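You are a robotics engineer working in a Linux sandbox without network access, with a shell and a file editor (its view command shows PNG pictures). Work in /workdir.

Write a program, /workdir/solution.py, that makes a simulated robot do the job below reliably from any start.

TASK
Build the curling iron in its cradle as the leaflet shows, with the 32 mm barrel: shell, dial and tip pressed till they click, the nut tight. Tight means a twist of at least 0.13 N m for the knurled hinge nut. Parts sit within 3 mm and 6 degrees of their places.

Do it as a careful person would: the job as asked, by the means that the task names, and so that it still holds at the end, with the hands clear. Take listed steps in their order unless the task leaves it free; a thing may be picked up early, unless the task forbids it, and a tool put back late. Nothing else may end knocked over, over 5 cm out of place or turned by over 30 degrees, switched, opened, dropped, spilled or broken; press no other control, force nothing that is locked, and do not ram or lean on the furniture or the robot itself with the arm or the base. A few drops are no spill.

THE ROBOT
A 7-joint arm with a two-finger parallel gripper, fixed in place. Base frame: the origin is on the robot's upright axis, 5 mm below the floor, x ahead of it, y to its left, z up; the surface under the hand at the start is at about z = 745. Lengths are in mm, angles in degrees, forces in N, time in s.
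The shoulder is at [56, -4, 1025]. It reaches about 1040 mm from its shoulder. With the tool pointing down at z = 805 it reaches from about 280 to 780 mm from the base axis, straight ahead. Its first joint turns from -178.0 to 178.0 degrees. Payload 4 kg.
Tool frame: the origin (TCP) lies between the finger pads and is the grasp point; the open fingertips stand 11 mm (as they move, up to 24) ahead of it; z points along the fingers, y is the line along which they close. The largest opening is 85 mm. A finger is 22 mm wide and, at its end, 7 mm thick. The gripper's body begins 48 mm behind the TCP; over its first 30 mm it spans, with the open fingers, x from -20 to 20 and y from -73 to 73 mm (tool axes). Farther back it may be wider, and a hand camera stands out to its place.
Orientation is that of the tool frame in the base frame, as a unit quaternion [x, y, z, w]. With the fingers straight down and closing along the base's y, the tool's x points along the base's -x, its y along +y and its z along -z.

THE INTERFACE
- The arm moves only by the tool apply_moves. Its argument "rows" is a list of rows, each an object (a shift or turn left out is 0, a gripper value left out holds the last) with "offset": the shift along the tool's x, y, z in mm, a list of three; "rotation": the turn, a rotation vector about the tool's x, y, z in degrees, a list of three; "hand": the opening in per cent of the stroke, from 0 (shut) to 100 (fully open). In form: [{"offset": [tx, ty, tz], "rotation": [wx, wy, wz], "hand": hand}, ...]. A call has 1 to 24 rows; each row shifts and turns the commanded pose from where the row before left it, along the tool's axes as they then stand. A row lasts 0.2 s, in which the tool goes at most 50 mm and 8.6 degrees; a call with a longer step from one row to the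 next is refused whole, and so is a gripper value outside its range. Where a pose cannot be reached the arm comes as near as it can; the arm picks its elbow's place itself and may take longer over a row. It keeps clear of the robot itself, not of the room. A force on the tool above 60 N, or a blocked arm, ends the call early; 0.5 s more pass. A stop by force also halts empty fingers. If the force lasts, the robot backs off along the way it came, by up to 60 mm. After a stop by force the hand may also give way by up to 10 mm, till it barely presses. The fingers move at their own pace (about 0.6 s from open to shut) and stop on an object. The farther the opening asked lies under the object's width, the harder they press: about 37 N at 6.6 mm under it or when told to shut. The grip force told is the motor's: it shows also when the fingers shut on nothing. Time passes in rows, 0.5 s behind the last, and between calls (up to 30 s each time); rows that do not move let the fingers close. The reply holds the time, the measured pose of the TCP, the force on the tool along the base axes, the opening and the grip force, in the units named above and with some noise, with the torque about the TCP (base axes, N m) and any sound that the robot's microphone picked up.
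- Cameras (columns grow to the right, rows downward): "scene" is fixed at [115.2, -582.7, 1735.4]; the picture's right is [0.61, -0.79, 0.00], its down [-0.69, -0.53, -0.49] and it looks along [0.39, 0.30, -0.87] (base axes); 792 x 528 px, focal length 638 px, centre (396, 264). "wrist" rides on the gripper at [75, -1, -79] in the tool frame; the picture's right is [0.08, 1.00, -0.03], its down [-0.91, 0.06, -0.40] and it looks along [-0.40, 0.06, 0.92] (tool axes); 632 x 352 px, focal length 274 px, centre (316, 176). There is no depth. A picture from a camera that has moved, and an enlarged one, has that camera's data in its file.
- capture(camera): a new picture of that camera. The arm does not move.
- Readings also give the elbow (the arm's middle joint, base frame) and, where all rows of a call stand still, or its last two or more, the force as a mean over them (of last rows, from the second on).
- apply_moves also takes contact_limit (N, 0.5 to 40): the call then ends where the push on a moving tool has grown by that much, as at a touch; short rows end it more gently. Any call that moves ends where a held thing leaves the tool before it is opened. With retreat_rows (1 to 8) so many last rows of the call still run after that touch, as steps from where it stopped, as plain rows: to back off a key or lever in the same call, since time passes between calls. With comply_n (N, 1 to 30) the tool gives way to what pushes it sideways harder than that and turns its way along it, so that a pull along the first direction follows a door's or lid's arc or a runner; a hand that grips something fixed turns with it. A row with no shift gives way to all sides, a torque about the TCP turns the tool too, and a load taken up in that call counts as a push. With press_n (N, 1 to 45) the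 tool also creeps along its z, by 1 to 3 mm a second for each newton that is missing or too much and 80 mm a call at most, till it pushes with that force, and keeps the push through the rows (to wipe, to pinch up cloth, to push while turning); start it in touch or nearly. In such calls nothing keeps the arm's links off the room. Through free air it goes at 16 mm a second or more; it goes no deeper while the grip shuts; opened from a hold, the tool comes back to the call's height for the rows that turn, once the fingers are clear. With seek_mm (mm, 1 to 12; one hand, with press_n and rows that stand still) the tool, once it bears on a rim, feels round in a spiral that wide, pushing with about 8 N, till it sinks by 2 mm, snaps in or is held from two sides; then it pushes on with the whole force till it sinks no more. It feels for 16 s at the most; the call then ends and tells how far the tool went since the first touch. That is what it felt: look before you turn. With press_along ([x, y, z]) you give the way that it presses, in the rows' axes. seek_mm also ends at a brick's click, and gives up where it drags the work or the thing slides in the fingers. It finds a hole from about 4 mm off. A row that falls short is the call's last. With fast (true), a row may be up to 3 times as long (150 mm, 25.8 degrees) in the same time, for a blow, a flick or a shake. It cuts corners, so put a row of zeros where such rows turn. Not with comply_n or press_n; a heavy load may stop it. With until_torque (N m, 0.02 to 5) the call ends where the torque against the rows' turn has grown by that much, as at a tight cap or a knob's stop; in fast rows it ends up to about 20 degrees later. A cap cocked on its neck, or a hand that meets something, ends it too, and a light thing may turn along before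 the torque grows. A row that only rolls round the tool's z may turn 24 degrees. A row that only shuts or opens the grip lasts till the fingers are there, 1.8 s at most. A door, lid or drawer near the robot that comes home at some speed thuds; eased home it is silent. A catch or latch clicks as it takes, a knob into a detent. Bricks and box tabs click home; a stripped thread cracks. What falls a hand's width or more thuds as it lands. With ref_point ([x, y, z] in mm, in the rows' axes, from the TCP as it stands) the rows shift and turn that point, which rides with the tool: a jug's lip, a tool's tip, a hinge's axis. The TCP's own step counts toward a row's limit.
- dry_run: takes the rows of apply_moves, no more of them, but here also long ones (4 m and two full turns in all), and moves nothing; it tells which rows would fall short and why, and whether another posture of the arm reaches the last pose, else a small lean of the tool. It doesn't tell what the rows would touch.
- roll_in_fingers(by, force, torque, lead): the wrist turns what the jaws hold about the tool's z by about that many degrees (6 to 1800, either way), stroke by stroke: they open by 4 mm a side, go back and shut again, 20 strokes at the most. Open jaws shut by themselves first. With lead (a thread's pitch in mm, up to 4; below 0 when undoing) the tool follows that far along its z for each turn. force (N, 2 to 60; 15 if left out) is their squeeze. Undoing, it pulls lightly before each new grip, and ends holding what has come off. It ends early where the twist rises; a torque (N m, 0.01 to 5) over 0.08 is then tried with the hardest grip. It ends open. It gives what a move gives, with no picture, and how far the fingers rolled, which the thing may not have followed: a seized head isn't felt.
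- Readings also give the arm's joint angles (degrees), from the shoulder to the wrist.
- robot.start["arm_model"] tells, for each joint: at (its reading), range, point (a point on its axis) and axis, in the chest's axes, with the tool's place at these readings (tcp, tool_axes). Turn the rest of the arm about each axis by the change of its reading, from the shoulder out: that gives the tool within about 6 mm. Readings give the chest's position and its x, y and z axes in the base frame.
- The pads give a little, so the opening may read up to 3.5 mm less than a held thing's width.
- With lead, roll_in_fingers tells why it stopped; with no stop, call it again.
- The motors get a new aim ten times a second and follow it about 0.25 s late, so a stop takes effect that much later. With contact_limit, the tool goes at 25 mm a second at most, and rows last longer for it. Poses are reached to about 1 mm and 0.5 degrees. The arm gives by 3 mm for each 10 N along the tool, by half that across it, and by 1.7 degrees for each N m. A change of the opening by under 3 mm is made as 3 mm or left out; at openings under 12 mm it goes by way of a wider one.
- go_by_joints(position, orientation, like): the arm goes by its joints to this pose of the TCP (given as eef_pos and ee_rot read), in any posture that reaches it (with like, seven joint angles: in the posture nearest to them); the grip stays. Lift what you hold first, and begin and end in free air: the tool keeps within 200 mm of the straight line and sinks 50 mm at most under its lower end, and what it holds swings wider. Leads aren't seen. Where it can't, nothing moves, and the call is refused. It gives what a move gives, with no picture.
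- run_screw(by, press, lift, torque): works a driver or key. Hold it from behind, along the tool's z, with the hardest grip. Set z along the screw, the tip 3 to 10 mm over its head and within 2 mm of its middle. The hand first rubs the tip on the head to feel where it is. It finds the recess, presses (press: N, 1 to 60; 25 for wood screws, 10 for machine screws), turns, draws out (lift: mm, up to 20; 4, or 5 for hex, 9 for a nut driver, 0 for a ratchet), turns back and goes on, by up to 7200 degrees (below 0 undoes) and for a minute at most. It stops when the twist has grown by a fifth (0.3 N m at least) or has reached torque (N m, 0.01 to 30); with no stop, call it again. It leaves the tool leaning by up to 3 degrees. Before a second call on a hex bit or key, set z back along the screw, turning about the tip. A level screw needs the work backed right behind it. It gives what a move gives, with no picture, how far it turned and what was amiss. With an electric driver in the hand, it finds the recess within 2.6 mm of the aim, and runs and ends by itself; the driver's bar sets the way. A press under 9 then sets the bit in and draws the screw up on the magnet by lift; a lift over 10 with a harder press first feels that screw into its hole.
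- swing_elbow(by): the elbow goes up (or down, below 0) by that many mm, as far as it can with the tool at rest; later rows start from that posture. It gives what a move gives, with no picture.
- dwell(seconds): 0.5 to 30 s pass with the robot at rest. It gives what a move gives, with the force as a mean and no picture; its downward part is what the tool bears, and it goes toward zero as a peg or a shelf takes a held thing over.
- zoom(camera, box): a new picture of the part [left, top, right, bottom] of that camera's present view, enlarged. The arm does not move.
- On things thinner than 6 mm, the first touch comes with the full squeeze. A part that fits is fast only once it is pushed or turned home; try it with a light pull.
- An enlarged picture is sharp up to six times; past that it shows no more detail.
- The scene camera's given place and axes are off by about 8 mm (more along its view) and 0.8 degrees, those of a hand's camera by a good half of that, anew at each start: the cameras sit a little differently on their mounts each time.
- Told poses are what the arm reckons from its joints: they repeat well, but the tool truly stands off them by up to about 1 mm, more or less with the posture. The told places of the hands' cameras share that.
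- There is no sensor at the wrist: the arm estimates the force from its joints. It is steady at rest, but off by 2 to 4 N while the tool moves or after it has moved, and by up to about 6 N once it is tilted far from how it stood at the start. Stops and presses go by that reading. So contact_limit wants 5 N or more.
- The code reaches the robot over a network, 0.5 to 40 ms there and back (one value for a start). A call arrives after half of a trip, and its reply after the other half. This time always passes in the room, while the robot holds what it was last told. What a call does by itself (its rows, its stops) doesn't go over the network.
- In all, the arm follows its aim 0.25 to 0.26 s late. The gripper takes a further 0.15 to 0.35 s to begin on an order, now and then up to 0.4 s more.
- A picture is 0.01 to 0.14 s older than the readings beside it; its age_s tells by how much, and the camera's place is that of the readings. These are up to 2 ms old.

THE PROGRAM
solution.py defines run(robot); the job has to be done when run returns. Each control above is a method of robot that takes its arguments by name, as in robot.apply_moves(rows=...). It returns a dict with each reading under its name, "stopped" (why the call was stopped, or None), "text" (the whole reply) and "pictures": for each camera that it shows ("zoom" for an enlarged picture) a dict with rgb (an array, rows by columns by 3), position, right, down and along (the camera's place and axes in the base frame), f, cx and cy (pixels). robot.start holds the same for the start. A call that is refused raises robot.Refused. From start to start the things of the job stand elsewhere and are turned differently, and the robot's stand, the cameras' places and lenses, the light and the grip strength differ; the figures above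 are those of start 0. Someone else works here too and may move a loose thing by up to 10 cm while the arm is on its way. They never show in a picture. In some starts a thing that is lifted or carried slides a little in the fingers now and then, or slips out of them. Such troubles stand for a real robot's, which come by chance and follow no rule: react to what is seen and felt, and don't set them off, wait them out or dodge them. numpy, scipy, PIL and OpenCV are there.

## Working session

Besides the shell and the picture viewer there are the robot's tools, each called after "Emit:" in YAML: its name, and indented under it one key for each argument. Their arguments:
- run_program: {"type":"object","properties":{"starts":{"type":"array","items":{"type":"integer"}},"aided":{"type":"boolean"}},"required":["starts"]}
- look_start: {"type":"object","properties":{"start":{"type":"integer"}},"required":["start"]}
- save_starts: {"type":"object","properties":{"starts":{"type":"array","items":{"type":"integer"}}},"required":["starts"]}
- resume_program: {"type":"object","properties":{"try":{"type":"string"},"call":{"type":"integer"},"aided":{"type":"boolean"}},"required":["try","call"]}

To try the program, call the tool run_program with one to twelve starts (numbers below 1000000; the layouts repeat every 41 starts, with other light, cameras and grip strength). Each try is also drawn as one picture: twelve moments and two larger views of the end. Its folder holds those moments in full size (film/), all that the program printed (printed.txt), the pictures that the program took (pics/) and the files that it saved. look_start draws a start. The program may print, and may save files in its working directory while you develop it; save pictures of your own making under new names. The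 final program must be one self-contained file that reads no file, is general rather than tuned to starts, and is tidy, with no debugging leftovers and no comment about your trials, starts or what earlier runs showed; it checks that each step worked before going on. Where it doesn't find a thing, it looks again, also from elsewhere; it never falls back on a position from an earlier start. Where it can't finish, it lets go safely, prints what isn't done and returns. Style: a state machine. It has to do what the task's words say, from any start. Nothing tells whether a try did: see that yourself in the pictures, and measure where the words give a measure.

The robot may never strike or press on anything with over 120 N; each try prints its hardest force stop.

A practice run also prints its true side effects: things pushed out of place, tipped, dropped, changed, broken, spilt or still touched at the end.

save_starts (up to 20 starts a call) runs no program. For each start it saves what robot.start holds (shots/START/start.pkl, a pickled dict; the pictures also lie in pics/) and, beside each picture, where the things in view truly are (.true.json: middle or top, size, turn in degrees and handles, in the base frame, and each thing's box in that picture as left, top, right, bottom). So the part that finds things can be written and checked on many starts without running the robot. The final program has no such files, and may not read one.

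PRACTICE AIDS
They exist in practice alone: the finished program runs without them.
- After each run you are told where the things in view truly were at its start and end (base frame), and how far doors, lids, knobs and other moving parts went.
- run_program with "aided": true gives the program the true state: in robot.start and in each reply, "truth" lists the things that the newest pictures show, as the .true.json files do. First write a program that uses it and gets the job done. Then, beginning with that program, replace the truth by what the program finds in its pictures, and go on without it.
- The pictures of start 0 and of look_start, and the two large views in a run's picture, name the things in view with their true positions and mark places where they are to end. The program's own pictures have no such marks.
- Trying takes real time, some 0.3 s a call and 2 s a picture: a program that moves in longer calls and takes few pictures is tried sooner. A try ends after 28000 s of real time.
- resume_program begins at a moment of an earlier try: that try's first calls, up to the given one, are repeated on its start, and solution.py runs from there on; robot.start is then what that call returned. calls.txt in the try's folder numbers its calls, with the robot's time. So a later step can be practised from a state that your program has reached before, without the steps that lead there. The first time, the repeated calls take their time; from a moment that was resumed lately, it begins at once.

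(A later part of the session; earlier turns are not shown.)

```bash
cd /workdir && cat src/vision.py
```

```text
# ---------------------------------------------------------------- shapes

class Shape:
    """A rigid thing as convex solids with their edges, for matching against pictures."""

    def __init__(self, spacing=2.0):
        self.spacing = spacing
        self.solids, self.cones, self.corners = [], [], []
        self.points, self.tangents, self.sides = [], [], []
        self.ready = False

    def _edge(self, a, b, n1, n2):
        length = norm(b - a)
        if length > 1.4:
            n = max(1, int(length / self.spacing + .37))
            self.points += list(a + np.outer((np.arange(n) + .5) / n, b - a))
            self.tangents += [(b - a) / length] * n
            self.sides += [(n1, n2)] * n

    def prism(self, outline, lo, hi, axis=2, at=np.eye(4), edges=True):
        """A convex outline, drawn out from lo to hi along one axis."""
        ends = [apply(at, np.insert(np.array(outline, float), axis, h, 1)) for h in (lo, hi)]
        up, middle = at[:3, axis], ends[0].mean(0)
        normals = np.cross(np.roll(ends[0], -1, 0) - ends[0], up)
        normals /= norm(normals)[:, None]
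        normals *= np.sign((ends[0][0] - middle) @ normals[0])
        planes = [np.r_[n, n @ p] for n, p in zip(normals, ends[0])]
        self.solids.append(np.array(planes + [np.r_[-up, -up @ ends[0][0]], np.r_[up, up @ ends[1][0]]]))
        self.corners += [*ends[0], *ends[1]]
        for i in range(len(normals) if edges else 0):
            self._edge(ends[0][i], ends[1][i], normals[i], normals[i - 1])
            for end, n in zip(ends, (-up, up)):
                self._edge(end[i - 1], end[i], normals[i - 1], n)
        return self

    def box(self, x0, x1, y0, y1, z0, z1, **more):
        x0, x1, y0, y1 = *sorted((x0, x1)), *sorted((y0, y1))
        return self.prism([(x0, y0), (x1, y0), (x1, y1), (x0, y1)], z0, z1, **more)

    def ring(self, centre, axis, radius):
        """A circle that shows on a surface, such as the rim of a hole."""
        u, v = across(np.array(axis, float))
        n = max(12, int(2 * np.pi * radius / self.spacing + .37))
        for a in np.arange(n) * 2 * np.pi / n:
            self.points.append(np.array(centre) + radius * (np.cos(a) * u + np.sin(a) * v))
            self.tangents.append(np.cos(a) * v - np.sin(a) * u)
            self.sides.append((np.zeros(3), np.zeros(3)))
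        return self

    def line(self, *points):
        """A chain of edges that show on a surface."""
            self._edge(np.array(a, float), np.array(b, float), np.zeros(3), np.zeros(3))
        return self

    def mark(self, x0, x1, y0, y1, z):
        return self.line((x0, y0, z), (x1, y0, z), (x1, y1, z), (x0, y1, z), (x0, y0, z))

    def lathe(self, origin, axis, profile, rims=True):
        """A turned solid; the profile lists (distance along the axis, radius)."""
        origin, axis = np.array(origin, float), np.array(axis, float) / norm(axis)
        u, v = across(axis)
        a = np.arange(12) * np.pi / 6
        radial = np.outer(np.cos(a), u) + np.outer(np.sin(a), v)
        for (h0, r0), (h1, r1) in zip(profile, profile[1:]):
            if h1 > h0:
                normals = radial * (h1 - h0) + axis * (r0 - r1)
                normals /= norm(normals)[:, None]
                foot = origin + h0 * axis
                offsets = np.sum(normals * (foot + .965 * r0 * radial), 1)
                caps = [np.r_[-axis, -axis @ foot], np.r_[axis, axis @ foot + h1 - h0]]
                self.solids.append(np.vstack([np.c_[normals, offsets], caps]))
                self.cones.append((origin, axis, h0, r0, h1, r1))
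        for h, r in profile:
            self.corners += list(origin + h * axis + r * radial)
            if rims:
                self.ring(origin + h * axis, axis, r)
        return self

    def rod(self, a, b, radius):
        d = np.subtract(b, a)
        return self.lathe(a, d, [(0, radius), (norm(d), radius)], rims=False)

    def _finish(self):
        """Pack the solids, and drop edges that lie in a flat joint of two of them."""
        self.planes = np.tile([0., 0, 0, 1e6], (len(self.solids), max(map(len, self.solids)), 1))
        for slot, planes in zip(self.planes, self.solids):
            slot[:len(planes)] = planes
        self.corners, self.ready = np.array(self.corners), True
        self.points, self.tangents = np.reshape(self.points, (-1, 3)), np.reshape(self.tangents, (-1, 3))
        n1, n2 = np.reshape(self.sides, (-1, 2, 3)).transpose(1, 0, 2)
        lean = np.sum(n1 * n2, 1)[:, None]
        back1, back2 = n2 - lean * n1, n1 - lean * n2
        beyond = [self.distance(self.points + .2 * d) < 0 for d in (back1 - .5 * n1, back2 - .5 * n2, n1 + n2)]
        self.keep = ~((beyond[0] ^ beyond[1]) & ~beyond[2]) & (lean[:, 0] < .9)

    @property
    def hull(self):
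        """The corners of all solids."""
        if not self.ready:
            self._finish()
        return self.corners

    @cached_property
    def cloud(self):
        """Points on all corners and along the edges."""
        return np.vstack([self.hull, self.edges(1e4 * (Z + .01))[0][::3]])

    def distance(self, P):
        """How far these points lie outside the shape, at least; below 0 they lie inside."""
        if not self.ready:
            self._finish()
        beyond = P @ self.planes[..., :3].reshape(-1, 3).T - self.planes[..., 3].ravel()
        return beyond.reshape(len(P), *self.planes.shape[:2]).max(2).min(1)

    def section(self, centre):
        """Points that fill the shape's section across x, round this centre."""
        grid = centre + np.mgrid[:1, -20:20:.5, -20:20:.5].reshape(3, -1).T
        return grid[self.distance(grid) < .25]

    def hides(self, P, eye):
        """Which of these points the shape hides from the eye, all in its frame. A solid round the eye hides none."""
        if not self.ready:
            self._finish()
        N = self.planes[..., :3].reshape(-1, 3).astype(np.float32)
        room = (self.planes[..., 3].ravel() - .12 - N @ eye).astype(np.float32)
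        rate = (P - eye).astype(np.float32) @ N.T
        rate[rate == 0] = 1e-9
        t = (room / rate).reshape(len(P), *self.planes.shape[:2])
        leaving = (rate > 0).reshape(t.shape)
        entry = np.where(leaving, 0, t).max(2)
        return ((entry > 0) & (entry < np.where(leaving, t, 1).min(2))).any(1)

    def edges(self, eye):
        """Points and directions of all sharp edges and of the outlines seen from the eye."""
        if not self.ready:
            self._finish()
        P, D = [self.points[self.keep]], [self.tangents[self.keep]]
        for origin, axis, h0, r0, h1, r1 in self.cones:
            h = (eye - origin) @ axis
            u = eye - origin - h * axis
            c = (r0 + (r1 - r0) * (h - h0) / (h1 - h0)) / max(norm(u), 1e-6)
            if abs(c) < .95:
                u /= norm(u)
                n = max(1, int((h1 - h0) / self.spacing + .37))
                for side in (-1, 1):
                    w = c * u + side * np.sqrt(1 - c * c) * np.cross(axis, u)
                    a, b = origin + h0 * axis + r0 * w, origin + h1 * axis + r1 * w
                    P.append(a + np.outer((np.arange(n) + .5) / n, b - a))
                    D.append(np.tile((b - a) / norm(b - a), (n, 1)))
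        return np.vstack(P), np.vstack(D)


def across(axis):
    u = np.cross(axis, (1, 0, 0) if abs(axis[0]) < .8 else (0, 1, 0))
    u /= norm(u)
    return u, np.cross(axis, u)


# ---------------------------------------------------------------- pictures and matching

def camera_of(picture):
    axes = np.array([picture['right'], picture['down'], picture['along']]).T
    return pose(picture['position'], Rotation.from_matrix(axes).as_matrix())


class Shot:
    """A picture with its camera; `hiders` lists (shape, pose) of what may stand in the way."""

    def __init__(self, picture, fix=np.eye(4), hiders=()):
        self.rgb = np.asarray(picture['rgb'])
        self.told = camera_of(picture)
        self.cam = self.told @ fix
        self.f, self.centre = picture['f'], np.array([picture['cx'], picture['cy']]) - .5
        self.size = np.array(self.rgb.shape[1::-1])
        self.hiders = list(hiders)

    def project(self, P):
        Q = apply(inv(self.cam), P)
        return self.centre + self.f * Q[..., :2] / np.maximum(Q[..., 2:], 1)

    def shows(self, P, margin=3):
        uv = self.project(P)
        seen = (uv > margin).all(1) & (uv < self.size - 1 - margin).all(1)
        for shape, T in self.hiders:
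            seen[seen] = ~shape.hides(apply(inv(T), P[seen]), apply(inv(T), self.cam[:3, 3]))
        return seen

    def sample(self, uv, blur):
        """The colours at these pixels, in the picture blurred by so many pixels."""
        where = np.float32(uv).reshape(-1, *uv.shape[-2:])
        picture = cv2.GaussianBlur(np.float32(self.rgb), (0, 0), blur)
        found = cv2.remap(picture, where, None, cv2.INTER_LINEAR, borderMode=cv2.BORDER_REPLICATE)
        return found.reshape(*uv.shape[:-1], 3)


class Edges:
    """The visible edge points of a shape in one shot, and the contrast found across each of them.

    Offsets are in mm at the point's distance. `grad` is the offset's change for a shift of the point.
    """

    def __init__(self, shot, shape, T, reach, most=600):
        eye = apply(inv(T), shot.cam[:3, 3])
        P, D = shape.edges(eye)
        index = np.flatnonzero(shot.shows(apply(T, P)))
        index = index[::max(1, len(index) // (2 * most))]
        index = index[~shape.hides(P[index], eye)]
        ray = P[index] - eye
        index = index[norm(np.cross(ray, D[index])) > .2 * norm(ray)]
        self.index, self.n = index, len(index)
        self.P, D = apply(T, P[index]), D[index] @ T[:3, :3].T
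        self.uv = shot.project(self.P)
        along = shot.project(self.P + .1 * D) - self.uv
        along /= norm(along)[:, None]
        self.normal = along[:, ::-1] * (1, -1)
        Q = apply(inv(shot.cam), self.P)
        self.grad = np.c_[self.normal, -np.sum(self.normal * Q[:, :2], 1) / Q[:, 2]] @ shot.cam[:3, :3].T
        self.scale = shot.f / Q[:, 2]
        self.pixel = 1 / np.median(self.scale) if self.n else 1.
        self.step = max(self.pixel / 2, reach / 24)
        self.half = int(np.ceil(max(reach, 5 * self.pixel) / self.step)) + 2
        self.rise = self.contrast = np.zeros((self.n, 2 * self.half + 1), np.float32)
        if self.n:
            s = np.arange(-self.half - 1, self.half + 2) * self.step
            uv = self.uv[:, None] + (self.normal * self.scale[:, None])[:, None] * s[:, None]
            blur = max(.5, .7 * self.step / self.pixel)
            side_by_side = [uv + k * max(1, blur) * along[:, None] for k in (-2.4, -1.2, 0, 1.2, 2.4)]
            line = shot.sample(np.array(side_by_side), blur).mean(0)
            self.rise = norm(line[:, 2:] - line[:, :-2]) / np.sqrt(line[:, 1:-1].mean(2) + 15)
            self.contrast = self.rise / max(2.5 * np.percentile(self.rise, 30), .12)

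    def jacobian(self, frame):
        """Offsets per mm and per degree of the shape's motion along and about the frame's axes."""
        turn = np.cross(self.P - frame[:3, 3], self.grad) * np.pi / 180
        return np.c_[self.grad @ frame[:3, :3], turn @ frame[:3, :3]]

    def peaks(self):
        """The contrast where it stands out from its surroundings, scaled to 0..1."""
        around = cv2.blur(self.contrast, (9, 1), borderType=cv2.BORDER_REPLICATE)
        return np.maximum(self.contrast - around, 0) / (self.contrast + 1.5)

    def nearest(self, expected, width):
        """The best edge near each point's expected offset: its offset, its weight, and if it plainly lies there."""
        c = self.contrast
        left, mid, right = c[:, :-2], c[:, 1:-1], c[:, 2:]
        top = (mid >= left) & (mid > right) & (mid > 1)
        fraction = .5 * (left - right) / np.where(top, left - 2 * mid + right, -1e9)
        offset = (np.arange(1 - self.half, self.half) + fraction) * self.step
        worth = top * mid / (mid + 3) * np.exp(-.5 * ((offset - np.reshape(expected, (-1, 1))) / width) ** 2)
        best = np.arange(self.n), worth.argmax(1)
        plain = (worth[best] > .2) & (self.rise[:, 1:-1][best] > .33)
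        return offset[best], worth[best], plain & (abs(offset[best] - expected) < .28 + 1.2 * self.pixel)


def search(shots, shape, T, ranges, frame=None):
    """The pose, within the six ranges about the frame's axes, at which most edges are met."""
    frame = T if frame is None else frame
    ranges = np.array(ranges, float)
    lever = np.r_[1, 1, 1, [norm(np.ptp(shape.hull, axis=0)) / 2 * np.pi / 180] * 3]
    reach = min(norm((ranges * lever)[:3]) + (ranges * lever)[3:].max(), 30)
    sets = [e for e in (Edges(s, shape, T, reach, 400 // len(shots)) for s in shots) if e.n]
    if not sets:
        return T
    step = 1.3 * np.mean([e.step for e in sets])
    while np.prod(2 * np.ceil(ranges * lever / step) + 1) > 30000:
        step *= 1.1
    axes = [np.linspace(-r, r, 2 * int(np.ceil(r * k / step)) + 1) for r, k in zip(ranges, lever)]
    grid = np.stack(np.meshgrid(*axes), -1).reshape(-1, 6).astype(np.float32)
    total = np.zeros(len(grid))
    for e in sets:
        worth = cv2.GaussianBlur(e.peaks(), (7, 1), .5 * step / e.step)
        worth[:, [0, -1]] = 0
        for row, J in zip(worth, (e.jacobian(frame) / e.step).astype(np.float32)):
            total += row.take((grid @ J + e.half + .5).astype(np.int32), mode='clip')
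    return moved(T, frame, grid[total.argmax()].astype(float))


Fit = namedtuple('Fit', 'pose share count information')


def refine(shots, shape, T, free, frame=None, prior=None, widths=(1.2, .6, .3)):
    """Pull the pose onto the nearest edges. `free` tells how far it may stray from the prior on each axis.

    Gives the pose, the share of the edge points that were met, their count, and how firmly they hold it.
    """
    frame = T if frame is None else frame
    prior = T if prior is None else prior
    H = hold = np.diag(1 / np.maximum(free, 1e-4) ** 2)
    for width in widths:
        sets = [e for e in (Edges(s, shape, T, 3 * width + 1) for s in shots) if e.n]
        if sum(e.n for e in sets) < 8:
            return Fit(T, 0., 0, hold)
        off, d = change(prior, T, frame), np.zeros(6)
        for _ in range(5):
            H, g, met = hold.copy(), -hold @ off, []
            for e in sets:
                J = e.jacobian(frame)
                offset, worth, there = e.nearest(J @ d, max(width, 1.3 * e.pixel))
                weight = worth / (.3 + e.pixel) ** 2
                H += (J.T * weight) @ J
                g += (J.T * weight) @ offset
                met.append(there)
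            d = np.linalg.solve(H, g)
        T, met = moved(T, frame, d), np.concatenate(met)
    return Fit(T, met.mean(), len(met), H)


def fit_alone(shot, shape, T):
    """The fit of a level thing in one shot, whose camera may be well off its given place."""
    fit = Fit(T, 0, 0, None)
    for reach in (2, 7, 16, 4):
        if fit.share < .93:
            start = search([shot], shape, T if reach > 4 else fit.pose, reach * np.array([1, 1, 1, 0, 0, .1]))
            fit = max(refine([shot], shape, start, (9, 9, 9, 1, 1, 1), T), fit, key=lambda fit: fit.share)
    return fit


def calibrate(shots, shape, T, fix):
    """How the camera truly sits on the hand, from shots of one level thing taken from all sides.

    Gives the thing's pose, the camera's correction and the share of the shots that agree with both.
    """
    def misfit(v):
        true = moved(T, T, np.r_[v[6:9], 0, 0, v[9]])
        rows = [weight @ change(fit.pose, moved(true, shot.cam, -v[:6]), T)
                for shot, fit, weight in zip(shots, fits, weights)]
        return np.r_[np.ravel(rows), (change(np.eye(4), fix) + v[:6]) / (6, 6, 6, .6, .6, .6)]

    for _ in range(9):
        for shot in shots:
            shot.cam = shot.told @ fix
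        fits = [fit_alone(shot, shape, T) for shot in shots]
        best = max(fit.share for fit in fits)
        spreads = [np.linalg.inv(fit.information) + np.diag(np.repeat([.3, .03], 3) * 1e3 ** (best - fit.share)) ** 2
                   for fit in fits]
        weights = [np.linalg.cholesky(np.linalg.inv(spread)).T for spread in spreads]
        v = least_squares(misfit, np.zeros(10), loss='soft_l1', f_scale=2).x
        T, fix = moved(T, T, np.r_[v[6:9], 0, 0, v[9]]), fix @ pose(v[:3], rot(v[3:6]))
        if norm(v) < .5:
            break
    return T, fix, np.mean([fit.share > .6 and norm((fit.pose - T)[:3, 3]) < 2.5 for fit in fits])
```

```bash
cd /workdir && cat src/arm.py
```

```text
# ---------------------------------------------------------------- the arm

class Trouble(Exception):
    """A step didn't go as it should."""


class Kinematics:
    """The arm's joints, to tell beforehand which poses it reaches with its elbow up."""

    def __init__(self, start):
        model = start['arm_model']
        chest = pose(start['chest position'], np.array(start['chest axes']).T)
        self.at, self.range = np.array(model['at']), np.array(model['range'])
        self.points = apply(chest, model['point'])
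        self.axes = np.array(model['axis']) @ chest[:3, :3].T
        self.axes /= norm(self.axes)[:, None]
        self.tool = chest @ pose(model['tcp'], Rotation.from_matrix(np.array(model['tool_axes']).T).as_matrix())
        self.column = self.points[0] * (1, 1, 0)
        self.wrist = (self.tool[:3, 3] - self.points[5]) @ self.tool[:3, 2]

    def forward(self, joints):
        T, points, axes = np.eye(4), [], []
        for point, axis, turn in zip(self.points, self.axes, joints - self.at):
            points.append(apply(T, point))
            axes.append(T[:3, :3] @ axis)
            R = rot(axis * turn)
            T = T @ pose(point - R @ point, R)
        return T @ self.tool, np.array(points), np.array(axes)

    def joints(self, T):
        """Joint angles for this pose, or None."""
        _, azimuth, _, spin, _, _ = self.polar(T)
        q, ease = np.array([azimuth, 35, 0, 70, 0, 75, spin]), np.array([1, 1, .2, 1, 1, 1, 1])
        for _ in range(40):
            F, points, axes = self.forward(q)
            error = np.r_[T[:3, 3] - F[:3, 3], 5 * rotvec(T[:3, :3] @ F[:3, :3].T)]
            if norm(error) < .2:
                return q
            J = np.vstack([np.cross(axes, F[:3, 3] - points).T, 286 * axes.T])
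            step = ease * (J.T @ np.linalg.solve((J * ease) @ J.T + 25 * np.eye(6), error))
            q = q + np.degrees(step) * min(1, .4 / abs(step).max())
        return None

    def spare(self, joints):
        """By how much these angles are within the range that is comfortable to work in."""
        left = np.minimum(joints - self.range[:, 0], self.range[:, 1] - joints)
        return min(left.min() - 4, (left[6] - 20) / 4, (joints[3] - 22) / 3)

    def stretches_wrist(self, path, *ends):
        """Whether a leaning hand comes so near to in line with the forearm on this path, nearer than at these ends,
        that the wrist may flip over.
        """
        def least_bend(poses):
            postures = (self.joints(T) for T in poses if tilt(T) < 169)
            return min((joints[5] for joints in postures if joints is not None), default=90)

        return least_bend(path) < min(15, least_bend(ends) - 2)

    def polar(self, T):
        """A pose as the wrist's radius and azimuth, the TCP's height, and the hand's spin and two leans."""
        wrist = T[:3, 3] - self.wrist * T[:3, 2] - self.column
        R = rot(-heading(wrist) * Z) @ T[:3, :3] @ rot(180 * X)
        lean = tipping(Z, R[:, 2])
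        return np.array([norm(wrist[:2]), heading(wrist), T[2, 3], heading(rot(-lean) @ R[:, 0]), *lean[:2]])

    def from_polar(self, c):
        radius, azimuth, height, spin, *lean = c
        R = rot(azimuth * Z) @ rot((*lean, 0)) @ rot(spin * Z) @ rot(180 * X)
        position = self.column + radius * rot(azimuth * Z)[:, 0] + self.wrist * R[:, 2]
        return pose((*position[:2], height), R)

    def arc(self, A, B):
        """Poses from A to B, a row apart, round the robot's column and within the last joint's range."""
        a, b = self.polar(A), self.polar(B)
        radius, azimuth, height, spin, *lean = b - a
        way = norm([radius, np.radians(azimuth) * (max(a[0], b[0]) + 100), height]) + 5 * norm(lean)
        turn = abs(azimuth + spin) + norm(lean)
        n = max(1, int(np.ceil(way / 44)), int(np.ceil(turn / 8)))
        return [self.from_polar(a + (b - a) * (i + 1) / n) for i in range(n)]


class Arm:
    """The robot's controls in the base frame. `aim` is the pose that the arm was last told."""

    def __init__(self, robot):
        self.robot, self.heard = robot, ''
        self._read(robot.start)
        self.aim = self.pose
        self.kinematics = Kinematics(robot.start)
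        picture = robot.start['pictures']['wrist']
        self.lens = dict(picture, rgb=np.zeros_like(picture['rgb']))
        self.mount, self.camera_fix = inv(self.pose) @ camera_of(picture), np.eye(4)

    def _read(self, reply):
        self.reply, self.at_rest = reply, False
        self.pose = pose(reply['eef_pos'], Rotation.from_quat(reply['ee_rot']).as_matrix())

    def call(self, name, **arguments):
        reply = getattr(self.robot, name)(**arguments)
        if name not in ('capture', 'zoom'):
            self._read(reply)
            self.heard += reply['text']
        return reply

    def rest(self):
        if not self.at_rest:
            self.call('dwell', seconds=.6)
            self.at_rest = True

    @property
    def gap(self):
        return self.reply['finger_gap']

    def follow(self, poses, **options):
        """Pass through these poses, a row each. Tells whether the arm came to the end without a touch."""
        for i in range(0, len(poses), 24):
            path = [self.aim, *poses[i:i + 24]]
            steps = [change(A, B) for A, B in zip(path, path[1:])]
            rows = [{'offset': d[:3].tolist(), 'rotation': d[3:].tolist()} for d in steps]
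            reply = self.call('apply_moves', rows=rows, **options)
            if 'as much as was asked' in (reply['stopped'] or ''):
                self.aim = self._stopped_at(path)
                return False
            if reply['stopped'] or 'out of reach' in reply['text']:
                self.aim = self.pose
                raise Trouble(reply['stopped'] or 'out of reach')
            self.aim = path[-1]
        off = change(self.aim, self.pose)
        if 'contact_limit' not in options:
            self.aim = moved(self.aim, self.aim, off * (.5 if norm(off[:3]) < 1.2 else .9))
        return True

    def _stopped_at(self, path):
        """Where a stop leaves the aim: on a straight path, as far along it as the tool got."""
        start, way = path[0][:3, 3], path[-1][:3, 3] - path[0][:3, 3]
        if norm(change(path[0], path[-1])[3:]) > 1 or norm(way) < .1:
            return self.pose
        return pose(start + way * ((self.pose[:3, 3] - start) @ way) / (way @ way), path[-1][:3, :3])

    def line(self, T, step=44, **options):
        return self.follow(straight(self.aim, T, step), **options)

    def settle(self, T, way):
        """Go to a pose, and take up what the readings show it to be off across the way."""
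        for tolerance in (.25, .3, .35, .4, .5):
            self.line(T)
            if norm(np.cross(way, (T - self.pose)[:3, 3])) < tolerance:
                break

    def push(self, direction, force):
        """Push till the force is reached, and ease off there."""
        return not self.line(pose(direction * (12 + .6 * force)) @ self.aim, step=1.6, contact_limit=force)

    def climb(self, height):
        """Go straight up. With a joint at its end a row falls a little short and ends the call, so ask again."""
        for _ in range(9):
            try:
                return self.line(raised(self.aim, height - self.aim[2, 3]))
            except Trouble:
                if self.reply['stopped']:
                    raise
        return False

    @property
    def contorted(self):
        """Whether a joint is at its end, or the wrist has flipped over, as it may where it is nearly stretched."""
        return 'out of reach' in self.reply['text'] or self.reply['joint angles'][5] < 0

    def raise_elbow(self):
        if abs(self.reply['joint angles'][2]) > 28:
            self.call('swing_elbow', by=300)

    def jump(self, T):
        """Go to a pose by the joints, into the posture with the elbow up."""
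        self.call('go_by_joints', position=T[:3, 3].tolist(), like=self.kinematics.joints(T).tolist(),
                  orientation=Rotation.from_matrix(T[:3, :3]).as_quat().tolist())
        self.aim = T

    def open(self, gap):
        self.call('apply_moves', rows=[{'hand': min(100, gap / .85)}])

    def shut(self):
        self.open(0)

    def view(self, T):
        """The empty picture that the hand's camera would have at this pose of the tool."""
        camera = T @ self.mount
        axes = dict(zip(('right', 'down', 'along', 'position'), camera[:3].T))
        return Shot(dict(self.lens, **axes), self.camera_fix, [(hand_shape(round(self.gap)), T)])

    def shot(self, box=None):
        """A picture of the hand's camera, whole or of a box in it. Its data tell the tool's pose best."""
        self.rest()
        if box is None:
            picture = self.call('capture', camera='wrist')['pictures']['wrist']
        else:
            picture = self.call('zoom', camera='wrist', box=[int(b) for b in box])['pictures']['zoom']
        self.pose = camera_of(picture) @ inv(self.mount)
        return Shot(picture, self.camera_fix, [(hand_shape(round(self.gap)), self.pose)])

    def shots(self, points, margin=6, most=3):
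        """Enlarged pictures that together show these points, as far as they are in view."""
        view = self.view(self.pose)
        points = np.vstack([points + margin * k * axis for axis in (X, Y) for k in (-1, 1)])
        uv = view.project(points)
        uv = uv[(uv > -20).all(1) & (uv < view.size + 20).all(1)]
        if not len(uv):
            return []
        uv = np.clip(uv, 0, view.size)
        long_side = np.argmax(np.ptp(uv, axis=0) / view.size)
        count = int(np.clip(np.ceil(2.6 * np.ptp(uv[:, long_side]) / view.size[long_side]), 1, most))
        cuts = np.linspace(uv[:, long_side].min(), uv[:, long_side].max(), count + 1)
        shots = []
        for lo, hi in zip(cuts, cuts[1:]):
            part = uv[(uv[:, long_side] > lo - 8) & (uv[:, long_side] < hi + 8)]
            if len(part):
                size = view.size * np.clip((np.ptp(part, axis=0) / view.size).max(), .2, 1)
                corner = np.clip((part.min(0) + part.max(0) - size) / 2, 0, view.size - size)
                shots.append(self.shot([*corner, *(corner + size)]))
        return shots
```

```bash
cd /workdir && cat src/plan.py
```

```text
# ---------------------------------------------------------------- planning

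# A grasp, in the part's frame: the tool's pose, the fingers' gap on the part and before it, whether the part can be
# put in with it, how far the closing fingers may turn it, what is to point up when it is put back on the table, and
# the end on which it is stood first, if it is turned end over end.
Grasp = namedtuple('Grasp', 'tool width opening final askew lands foot', defaults=(False, 0, Z, 0))


def backed(T, distance):
    """A tool pose drawn back along the fingers."""
    return T @ flat(z=-distance)


def tool_at(grip, yaw, pitch, roll, opening):
    """The tool's pose with the pads at the grip's point and no corner of a fingertip below it."""
    T = down((*grip.point[:2], 0), yaw, pitch, roll) @ flat(z=10 - fingertips(grip.width))
    corners = list(product((-11, 11), (-opening / 2 - 7, opening / 2 + 7), [fingertips(grip.width)]))
    return raised(T, grip.point[2] - apply(T, corners)[:, 2].min())


@lru_cache(None)
def grasps_of(part):
    """All ways to take a part, with their cost, the best first."""
    options = []
    for rank, grip in enumerate([*part.grips, *part.handles]):
        leans = product((0, 10, 20, 30, 40, 50, -10, -20), (0, -6, 6, -20, 20))
        for (turn, yaw), (pitch, roll), spare in product(enumerate(grip.yaws), leans, (14, 8)):
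            askew = 0 if grip.yaws is ANY else (yaw + 45) % 90 - 45
            opening = min(85, round(grip.width + spare + 1.1 * abs(askew)))
            final = rank < len(part.grips) and not pitch and not roll
            cost = (4 * rank + .2 * turn + (14 - spare) + 60 * (not final)
                    + max(pitch, -2 * pitch) + roll ** 2 / 2 + abs(askew))
            options.append((cost, Grasp(tool_at(grip, yaw, pitch, roll, opening), grip.width, opening, final, askew)))
    return sorted(options, key=lambda option: option[0])


def overturning_grasps():
    """Ways to take the upper shell that lies on its back: by one end, with the hand leaning out over it."""
    (length, width, height), options = np.ptp(UPPER.shape.hull, axis=0), []
    opening = round(width + 10)
    for end, lean in product((1, -1), (50, 43)):
        grip = Grip((end * (length / 2 - 15), 0, 2), width, ())
        tool = pose(height * Z, rot(180 * X)) @ tool_at(grip, 90 + 90 * end, lean, 0, opening)
        options.append((50 - lean, Grasp(tool, width, opening, lands=rot(4 * end * Y) @ Z, foot=-end * length / 2)))
    return options


def landing(held, grasp):
    """The tool's poses that put a held part down, in the frame in which it is let go.

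    One that is turned end over end is stood on its foot, a little past upright, and pivots in the pads as it is laid.
    """
    if not grasp.foot:
        return [inv(held)]
    pads = pose(apply(inv(held), (fingertips(grasp.width) - 8) * Z))
    lift = np.r_[0, 0, 0, np.sign(grasp.foot) * Y]
    return [moved(moved(inv(held), pads, 110 * t * lift), flat(grasp.foot), 71 * (1 - t) * lift)
            for t in np.linspace(0, 1, 24)]


@lru_cache(None)
def turning_grasps(part, up):
    """Ways to take a part that lies with this direction up, so that it can be put down nearer to upright.

    The hand leans to one side as it takes the part and to the other as it lets go, with its fingertips just
    clear of the table both times. The last resort is not to turn the part, only to bring it to a better place.
    """
    up, hull, options = unit(up), part.shape.hull, []
    aims = [Z] if up[2] > -.9 else [T[2, :3] for T in part.tumbled if 80 < tilt(T) < 120]
    axes = [unit(np.cross(up, aim)) for aim in aims]
    if abs(up @ part.axis) > .9:
        axes = [rot(yaw * up) @ across(up)[0] for yaw in range(0, 360, 30)]
    swings, spares = [(*swing, 0, 0) for swing in part.swings], (8,) if part.waist else (14, 6)
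    if part is UPPER and up[2] < -.9:       # it would not stay on its side
        swings, options = [], overturning_grasps()
    if part.waist:
        swings += product([0], [0], [0], (0, 28, -28, 45, -45))
    else:
        swings += product((0, 25, -25), [0], (0, 90), (0, 7, -7))
    for (rank, (lean, turn, yaw, aside)), axis, side, spare in product(enumerate(swings), axes, (1, -1), spares):
        axis = rot(yaw * up) @ axis
        back, lands = rot(lean * axis) @ up, rot(turn * axis) @ up
        closing = side * (unit(np.cross(X, back)) if part.waist else axis)
        R = np.c_[np.cross(back, closing), closing, -back]
        middle = aside * R[:, 0] + (part.waist or (hull.min(0) + hull.max(0)) / 2)
        span = ((part.shape.section(middle) if part.waist else hull) - middle) @ closing
        width = np.ptp(span)
        middle, opening = middle + closing * (span.min() + width / 2), round(width + spare)
        corners = np.array(list(product((-11, 11), (-opening / 2 - 7, opening / 2 + 7), [0]))) @ R.T + middle
        ways = np.array([up, lands])
        room = (corners @ ways.T).min(0) - (hull @ ways.T).min(0) - (2, .5)
        if part.waist or not turn:
            shift = back * min(17, *room / (ways @ back))
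        else:
            shift = np.linalg.pinv(ways) @ room
        grasp = Grasp(backed(pose(middle - shift, R), fingertips(width)), width, opening, lands=lands)
        blind = not part.waist and R[:, 0] @ up > 0     # the camera would not see which end of it is the top
        if width > 8 or shift @ back > 2:       # the fingertips have to get past the middle of a wire
            options.append((2 * rank + 9 * blind + (width * bool(part.waist) if turn else 100), grasp))
    return sorted(options, key=lambda option: option[0])


def between(a, A, b, B):
    """How far two shapes at their poses are apart, at least."""
    return min(a.distance(apply(inv(A) @ B, b.cloud)).min(), b.distance(apply(inv(B) @ A, a.cloud)).min())


class Bench:
    """Where the things stand, and where there is room between them."""

    def __init__(self, kinematics):
        self.kinematics = kinematics
        self.table = 740.
        self.at = {COLUMN: pose(kinematics.column + self.table * Z)}
        self.outline = None

    def others(self, *skip):
        return [(thing.shape, T) for thing, T in self.at.items() if thing not in skip]

    def room(self, shape, T, *skip):
        """How far a shape at this pose is from the nearest thing, at least."""
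        room = 60.
        mine = apply(T, shape.hull)
        for thing, K in self.at.items():
            local, hull = apply(inv(K), mine), thing.shape.hull
            apart = np.maximum(local.min(0) - hull.max(0), hull.min(0) - local.max(0)).max()
            if thing not in skip and apart - thing.margin < room:
                room = min(room, between(shape, T, thing.shape, K) - thing.margin)
        return room

    def off_lane(self, thing, T):
        """How far a thing at this pose is from the lane, beyond the cradle's end, in which the tip is put on."""
        seat = self.at[CRADLE] @ pose(np.sum([LOWER.seat, BARREL.seat, TIP.seat], 0))
        grasp = grasps_of(TIP)[0][1]
        load = (TIP.shape, np.eye(4)), (hand_shape(grasp.opening - 6), grasp.tool)
        return min(between(thing.shape, T, shape, seat @ flat(x) @ K) for shape, K in load for x in (0, -TIP.entry))

    def spans_cradle(self, thing):
        """Whether a thing reaches over the strip of the cradle on which the iron is built."""
        local = apply(inv(self.at[CRADLE]) @ self.at[thing], thing.shape.cloud)
        return (abs(local[:, :2] - (15, 0)) < (185, 25)).all(1).any()

    def reaches(self, *poses, barely=False):
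        """Whether the arm gets to all these poses, with ease or barely, and with its forearm clear of the leaflet."""
        for T in poses:
            joints = self.kinematics.joints(T)
            if joints is None or self.kinematics.spare(joints) < -3 * barely:
                return False
            points = self.kinematics.forward(joints)[1]
            forearm = np.linspace(points[3], points[5], 8)
            if LEAFLET in self.at:
                if LEAFLET.shape.distance(apply(inv(self.at[LEAFLET]), forearm)).min() < 75 - 10 * barely:
                    return False
        return True

    def grasp(self, part, T, limit=np.inf, drawback=lambda grasp: 0):
        """The best way to take a part at this pose, or None. The drawback adds to the cost of each."""
        best, elsewhere = None, self.at.get(part)
        self.at[part] = T
        options = grasps_of(part) if tilt(T) < 50 else []
        if tilt(T) > 20:
            options = sorted(options + turning_grasps(part, tuple(T[2, :3].round(2))), key=lambda option: option[0])
        for cost, grasp in options:
            if cost >= limit:
                break
            G, hand = T @ grasp.tool, hand_shape(grasp.opening)
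            radius, _, _, spin, _, _ = self.kinematics.polar(G)
            if not 235 < radius < 735 or abs(spin) > 165 or apply(G, hand.hull)[:, 2].min() < self.table + 1:
                continue
            way = [backed(G, distance) for distance in (0, 15, 35, 60, 90)]
            room = min(self.room(hand, S) for S in way)
            cost += 8 * max(0, 6 - room)
            if -7.5 < room < 1.5:       # at a pinch, the hand may pass closer by the leaflet
                room = min(room + 7, *(self.room(hand, S, LEAFLET) for S in way))
            cost += 200 * max(0, 1.5 - room) + drawback(grasp)
            if (room > -.5 and cost < limit and self.room(hand, raised(G, 80), part) > 3
                    and self.reaches(G, backed(G, 90), raised(G, 90))):
                best, limit = grasp, cost
        self.at.pop(part) if elsewhere is None else self.at.update({part: elsewhere})
        return best

    def free_place(self, part, held, tool, grasp):
        """A pose on the table, near by, where the held part can be put down and then taken in a better way."""
        now, k = tool @ held, self.kinematics
        upright = grasp.lands[2] > .5
        put = part.resting(now[:3, :3], grasp.lands)
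        rest = part.resting(put[:3, :3], Z) if upright else put
        options, way = [], landing(held, grasp)
        for radius, azimuth, turn in product(range(330, 680, 30), range(-110, 70, 4), range(-150, 151, 30)):
            yaw = azimuth - heading(now[:3, 3] - k.column) + turn
            place = flat(*(k.column + radius * rot(azimuth * Z)[:, 0])[:2], self.table, yaw)
            options.append((norm((place @ put - now)[:2, 3]) + abs(turn), place))
        options.sort(key=lambda option: option[0])
        for (room, anyhow), (_, place) in product(((30, False), (12, False), (12, True)), options):
            T, first, last = place @ put, place @ put @ way[0], place @ put @ way[-1]
            if (self.room(part.shape, T) > room and inland(self.outline, apply(T, part.shape.hull)) > room + 15
                    and all(self.room(hand_shape(grasp.opening), G) > room / 2 for G in (first, last))
                    and self.reaches(first, raised(first, 90), last, backed(last, 60))
                    and (anyhow or not k.stretches_wrist(k.arc(tool, first), tool))
                    and self.grasp(part, place @ rest, limit=15 if upright else 60)):
                return T
        raise Trouble('no free place on the table')

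    def route(self, A, B, load):
        """A way from A to B, as low as is safe, in two legs: up and across, and down.

        The load lists (shape, pose in the tool frame).
        """
        k = self.kinematics
        points = np.vstack([apply(T, shape.hull) for shape, T in load])

        def over(T, height):
            return raised(T, max(0, self.table + height - apply(T, points)[:, 2].min()))

        def beside(T, radius, swing, lean):
            own, azimuth, height, spin, *leans = k.polar(T)
            return k.from_polar([radius or own, azimuth + swing, height, spin, *np.multiply(leans, lean)])

        def room(S):
            return min(apply(S, points)[:, 2].min() - self.table, *(self.room(shape, S @ T) for shape, T in load))

        leans = (1, 0) if min(tilt(A), tilt(B)) < 155 else (1,)
        detours = product((False, True), (0, -15, 15), (40, 60, 85, 130, 200, 300), (None, 500, 420, 340), leans)
        for anyhow, swing, height, radius, lean in detours:
            stops = [over(A, height), over(B, height)]
            ends = [(max(room(S), 4) - 3, S[:3, 3]) for S in stops]
            if radius or not lean:
                stops[1:1] = [over(beside(T, radius, swing, lean), height) for T in stops]
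            across = [T for P, Q in zip(stops, stops[1:]) for T in k.arc(P, Q)]
            clear = (room(S) > min(14, *(least + .05 * norm(S[:3, 3] - end) for least, end in ends))
                     for S in [stops[0], *across])
            if self.reaches(*stops, barely=True) and all(clear) and (anyhow or not k.stretches_wrist(across, A, B)):
                return k.arc(A, stops[0]) + across, k.arc(stops[-1], B)
        raise Trouble('no free way')
```

```bash
cd /workdir && cat src/parts.py; cat tmp/x27.py; cat tmp/x24.py
```

```text
# ---------------------------------------------------------------- how each part is found, taken and put in

# A grip: where the fingertips go in the part's frame, the width there, and the headings that the camera may have.
Grip = namedtuple('Grip', 'point width yaws')
ALONG, ASLANT = (0, 180), (0, 180, 25, -25, 155, 205)
ANY = tuple(sorted(range(0, 360, 15), key=lambda yaw: abs((yaw + 90) % 180 - 90)))


@dataclass(eq=False)
class Thing:
    name: str
    shape: Shape
    colours: list = ()      # (colour, point) that it shows from above
    sure: float = .74       # the share of its edges that a close picture meets at least
    axis: tuple = (0, 0, 0)     # about which it is round
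    flips: tuple = (0,)     # turns at which it looks much the same from afar
    faces: tuple = ()       # (roll, pitch) of the other ways in which it may lie
    margin: float = 0       # room to keep from it beyond the usual
    overlap: float = .3     # the share of it that may reach over another thing

    def spins(self, T):
        """Whether it looks the same from all sides at this pose."""
        return abs(T[2, :3] @ self.axis) > .9

    @property
    def round(self):
        return self.spins(np.eye(4))

    def middle(self, T):
        """The level frame under the middle of the thing at this pose."""
        hull = self.shape.hull
        return flat(*apply(T, (hull.min(0) + hull.max(0)) / 2)[:2], apply(T, hull)[:, 2].min(), heading(T[:, 0]))

    def resting(self, R, up):
        """Its pose on the ground at the origin, tipped from the orientation R till this direction of it points up."""
        T = pose(R=rot(tipping(R @ up, Z)) @ R)
        return pose(-self.middle(T)[:3, 3]) @ T

    @cached_property
    def tumbled(self):
        """Its poses at the origin on its other faces."""
        return [self.resting(R, R[2]) for R in (rot(pitch * Y) @ rot(roll * X) for roll, pitch in self.faces)]

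    def variants(self, T):
        """This pose, and the other ways in which the thing may lie at that place."""
        upright = T if tilt(T) < 20 else self.middle(T) @ self.resting(np.eye(3), Z)
        poses = [T] + [upright @ flat(yaw=yaw) for yaw in self.flips if yaw or upright is not T]
        small = norm(self.shape.hull).max() < 50
        for face in self.tumbled:
            step = 360 if self.spins(face) else 30 if small else 180
            poses += [self.middle(T) @ flat(0, y, 0, yaw) @ face
                      for yaw in range(0, 360, step) for y in ((0,) if small else (-6, 6))]
        return poses


@dataclass(eq=False)
class Part(Thing):
    host: Thing = None      # what it goes onto
    seat: tuple = ()        # its place in the host's frame
    peg: Shape = None       # the piece of the host to aim by, where the rest is hidden
    play: tuple = ()        # how far the host may have shifted and turned since it was measured
    way: tuple = (0, 0, -1)     # the direction in which it goes to its seat
    entry: float = 12       # this far short of the seat it is still clear of everything
    rest: float = 0         # this far short of the seat the fastening takes over
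    snug: float = 5         # this far short of the seat it may begin to need a firmer push
    fastening: str = 'release'
    forces: tuple = (15, 35)    # the pushes that are tried till it sits or clicks
    top: tuple = ()         # where the shut fingers may press it down
    slack: float = 0        # by how much to turn it where it doesn't go in
    sag: tuple = (0, 0)     # how far it may roll and pitch in the fingers
    grips: tuple = ()       # grips with which it can be put in
    handles: tuple = ()     # further grips, only to bring it to a better place
    waist: tuple = ()       # where a long part is taken when it lies on another face
    swings: tuple = ((40, 75), (35, 75), (50, 80), (30, 80), (55, 75), (20, 75))    # (lean, turn) to set it upright


def spots(colour, a, b, n):
    return [(colour, p) for p in np.linspace(a, b, n)]


def cross(colour, radius, z):
    return spots(colour, (-radius, 0, z), (radius, 0, z), 2) + spots(colour, (0, -radius, z), (0, radius, z), 2)


def barrel_looks(radius, collar):
    return barrel_shape(radius), (spots(BRASS, (-135, -8, 1.7 * radius), (-30, 8, 1.7 * radius), 5)
                                  + spots(collar, (-18.5, -7, 2 * radius), (-18.5, 7, 2 * radius), 5))


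SHIFT = (1.5, 1.5, 0, 0, 0, 0)
CRADLE = Thing('cradle', cradle_shape(), spots(GREY, (-160, -25, 8), (190, -25, 8), 6))
LEAFLET = Thing('leaflet', leaflet_shape(), margin=10, colours=(
    spots(BLACK, (120, -68, 50), (180, -68, 50), 4) + spots(BLACK, (-30, -66, 55), (15, -72, 43), 4)))
COLUMN = Thing('robot', Shape().lathe((0, 0, 0), Z, [(0, 75), (400, 75)]), margin=10)
THIN_BARREL, THICK_BARREL = SPARES = [
    Part(f'{size} mm barrel', *barrel_looks(size / 2, collar),
         handles=[Grip((-60, 0, 5), size, ALONG), Grip((3, 0, 14), 21.8, ALONG), Grip((-110, 0, 5), size, ALONG)])
    for size, collar in ((25, BLUE), (38, GREEN))]

LOWER = Part('lower shell', lower_shell_shape(), spots(BLACK, (-95, 0, 8), (80, 0, 8), 8),
             flips=ALONG, faces=((90, 0), (-90, 0), (115, 0), (-115, 0), (180, 10)),
             host=CRADLE, seat=(84.5, 0, 16.8), entry=17, rest=1, top=(0, 0, 8.35), slack=.2, sag=(0, .5),
             grips=[Grip((x, 0, 3), 36, ALONG) for x in (-8, -25, 10, -42)],
             handles=[Grip((-102.35, 0, 20), 6, ANY), Grip((35, 0, 3), 36, ALONG)],
             waist=(-8, 0, 8.5), swings=[(0, 45), (25, 70)])
BARREL = Part('32 mm barrel', *barrel_looks(16, RED), faces=[(roll, 0) for roll in (60, -60, 115, -115, 180)],
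              host=LOWER, seat=(-102.05, 0, .4), entry=48, top=(-30, 0, 32.5), slack=.9, sag=(0, .5),
              grips=[Grip((3, 0, 14), 21.8, (180,))], handles=[Grip((-60, 0, 5), 32, ALONG)],
              waist=(-60, 0, 16.5), swings=[(20, 42)])
BOARD = Part('board', board_shape(),
             spots(GREEN, (-42, 0, 2), (42, 0, 2), 2) + spots(BLUE, (-30, -5, 16), (-30, 5, 16), 2)
             + [(BLACK, (2, 0, 18))], faces=((100, 0), (-100, 0)),
             host=LOWER, seat=(-.5, 0, 8.35), entry=13, top=(1.6, 0, 18.8), slack=.4, sag=(0, .5),
             grips=[Grip((1.6, 0, 10.5), 17.4, ALONG)], handles=[Grip((-29.6, 0, 21), 6, ANY)],
             waist=(1.6, 0, 9.4), swings=[(0, 45), (10, 55)])
SWIVEL = Part('swivel', swivel_shape(), spots(GREY, (-5, 0, 17), (35, 0, 17), 4),
              flips=(0, 90, 180, 270), faces=((90, 6), (0, -90)),
              host=LOWER, seat=(69.3, 0, 8.35), entry=13, top=(-6, 0, 17.6), slack=.9, forces=(6, 6),
              grips=[Grip((0, 0, 10.2), 23.1, ALONG)],
              handles=[Grip((0, 0, 3), 23.1, ASLANT), Grip((33, 0, 2), 17, ASLANT),
                       Grip((15.3, 0, 3), 51.3, (90, 270))])
BUTTON = Part('button', button_shape(), spots(RED, (0, 0, 6), (0, 0, 18), 2),
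              axis=(0, 0, 1), faces=((101.5, 0), (180, 0)),
              host=BOARD, seat=(30.5, 0, 12.1), play=(.8, .8, 0, 0, 0, .3),
              entry=11, rest=7, fastening='twist', top=(0, 0, 19), forces=(15,),
              grips=[Grip((0, 0, 8), 11.8, ANY)])
UPPER = Part('upper shell', upper_shell_shape(), spots(BLACK, (-75, 9, 16), (75, 9, 16), 8),
             flips=ALONG, faces=((90, 0), (-90, 0), (180, 0)),
             host=LOWER, seat=(0, 0, 17.4), slack=.2,
             entry=31, snug=7.6, rest=1.6, fastening='press', top=(2, 0, 17), forces=(12, 20, 30, 40),
             grips=[Grip((x, 0, 2.5), 35.6, ALONG) for x in (0, -15, 15, -30)],
             handles=[Grip((0, 0, 2.5), 35.6, (15, -15, 165, 195, 30, -30, 150, 210))],
             waist=(0, 0, 8.5), swings=[(0, 45)])
DIAL = Part('dial', dial_shape(), cross(GREY, 7, 12), axis=(0, 0, 1), faces=((90, 0), (180, 0)),
            host=BOARD, seat=(-29.6, 0, 26.3), peg=dial_shaft(Shape(.7)), play=SHIFT,
            entry=13, rest=3, fastening='press', top=(0, 0, 14), forces=(12, 20, 30, 40),
            grips=[Grip((0, 0, 2.5), 21.5, ANY)])
CLAMP = Part('clamp', clamp_shape(),
             spots(BLACK, (90, -44, 14), (175, -44, 14), 6) + spots(BRASS, (-130, 14, 14), (-30, 14, 14), 3),
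             sure=.7, overlap=.6, faces=((180, 3), (-94.5, 14.6)),
             host=LOWER, seat=(-102.35, 0, 13), peg=stud(Shape(.7)), play=SHIFT,
             entry=34, rest=14, fastening='lay', sag=(.5, .5),
             grips=[Grip((62, -44, 2), 5.4, (180,))],
             handles=[Grip((62, -44, 2), 5.4, (0,)), Grip((100, -44, 2), 17, ALONG)],
             waist=(62, -44, 8.5), swings=((40, 80), (30, 75)))
NUT = Part('nut', nut_shape(), cross(BRASS, 7, 12), axis=(0, 0, 1), faces=((90, 0), (180, 0)),
           host=LOWER, seat=(-102.35, 0, 38.6), peg=stud(Shape(.7)), play=SHIFT,
           entry=14, rest=7, fastening='screw',
           grips=[Grip((0, 0, 4.5), 21.5, ANY)])
TIP = Part('tip', tip_shape(), cross(BLACK, 8, 20), sure=.72,
           axis=(1, 0, 0), flips=tuple(range(0, 360, 45)), faces=((0, 90), (0, -90)),
           host=BARREL, seat=(-156.2, 0, .75), play=(.8, .5, 0, 0, 0, 2.5), way=(1, 0, 0),
           entry=14, rest=3, fastening='press', forces=(10, 15, 20, 25),
           grips=[Grip((0, 0, 6), 31.5, (0,))],
           handles=[Grip((0, 0, 6), 31.5, (180,)), Grip((0, 0, 6), 25.8, (90, 270))])

STEPS = [LOWER, BARREL, BOARD, SWIVEL, BUTTON, UPPER, DIAL, CLAMP, NUT, TIP]
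PLAINEST_FIRST = [BARREL, THICK_BARREL, THIN_BARREL, BOARD, CLAMP, LOWER, UPPER, BUTTON, NUT, TIP, DIAL, SWIVEL]


# practice only: lay the upper shell on its back first, let the job right it, and stop once it is carried
_stock, _take = Job.take_stock, Job.take
FLIPS = [0]
def take_stock(self):
    s = _stock(self); self.todo = [UPPER]; return s
def take(self):
    arm, bench = self.arm, self.bench
    if not self.grasp.final: return _take(self)
    print('upright after', FLIPS[0], 'flips; setbacks', self.setbacks)
    if FLIPS[0] >= 2: return None
    T = bench.at[UPPER] @ pose(17 * Z, rot(180 * X))
    grasp = bench.grasp(UPPER, T, limit=60)
    if not grasp:
        self.grasp = self.grasp._replace(final=False); self.setbacks += 1
        return _take(self)
    FLIPS[0] += 1; self.setbacks = 0
    arm.line(backed(self.goal, 90))
    bench.at[UPPER], self.grasp, self.goal = T, grasp, T @ grasp.tool
    arm.open(grasp.opening); self.travel(backed(self.goal, 90)); arm.line(backed(self.goal, 35))
    return _take(self)
take.__name__ = 'take'
Job.take_stock, Job.take, Job.inspect, Job.drawback = take_stock, take, lambda self: self.approach, lambda self, g: 0

# practice only: let parts fall on their way, to exercise the recovery
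DROP = {p for p in STEPS if np.random.default_rng().random() < (.75 if p in (DIAL, CLAMP, NUT, TIP) else .35)}
_carry = Job.carry
def carry(self):
    global PATIENCE; PATIENCE = 5
    arm, part = self.arm, self.part
    if part not in DROP: return _carry(self)
    DROP.discard(part)
    goal = raised(pose(-part.entry * self.way) @ self.goal_for(self.held), 18)
    path = self.bench.route(arm.aim, goal, self.load())[0]
    path = [arm.aim] + [S for A, B in zip([arm.aim, *path], path) for S in straight(A, B, 22, 8)]
    k = min(len(path) - 1, int(np.random.default_rng().choice([4, 6, 7, 8, 9, 10, 16])))
    rows = [{'offset': d[:3].tolist(), 'rotation': d[3:].tolist()} for d in (change(A, B) for A, B in zip(path, path[1:k + 1]))]
    rows[max(0, k - 3)]['hand'] = (self.grasp.width + 10) / .85
    arm.call('apply_moves', rows=rows); arm.aim = arm.pose
    arm.line(backed(arm.aim, 40)); arm.shut()
    raise Trouble('let fall')
carry.__name__ = 'carry'; Job.carry = carry
```

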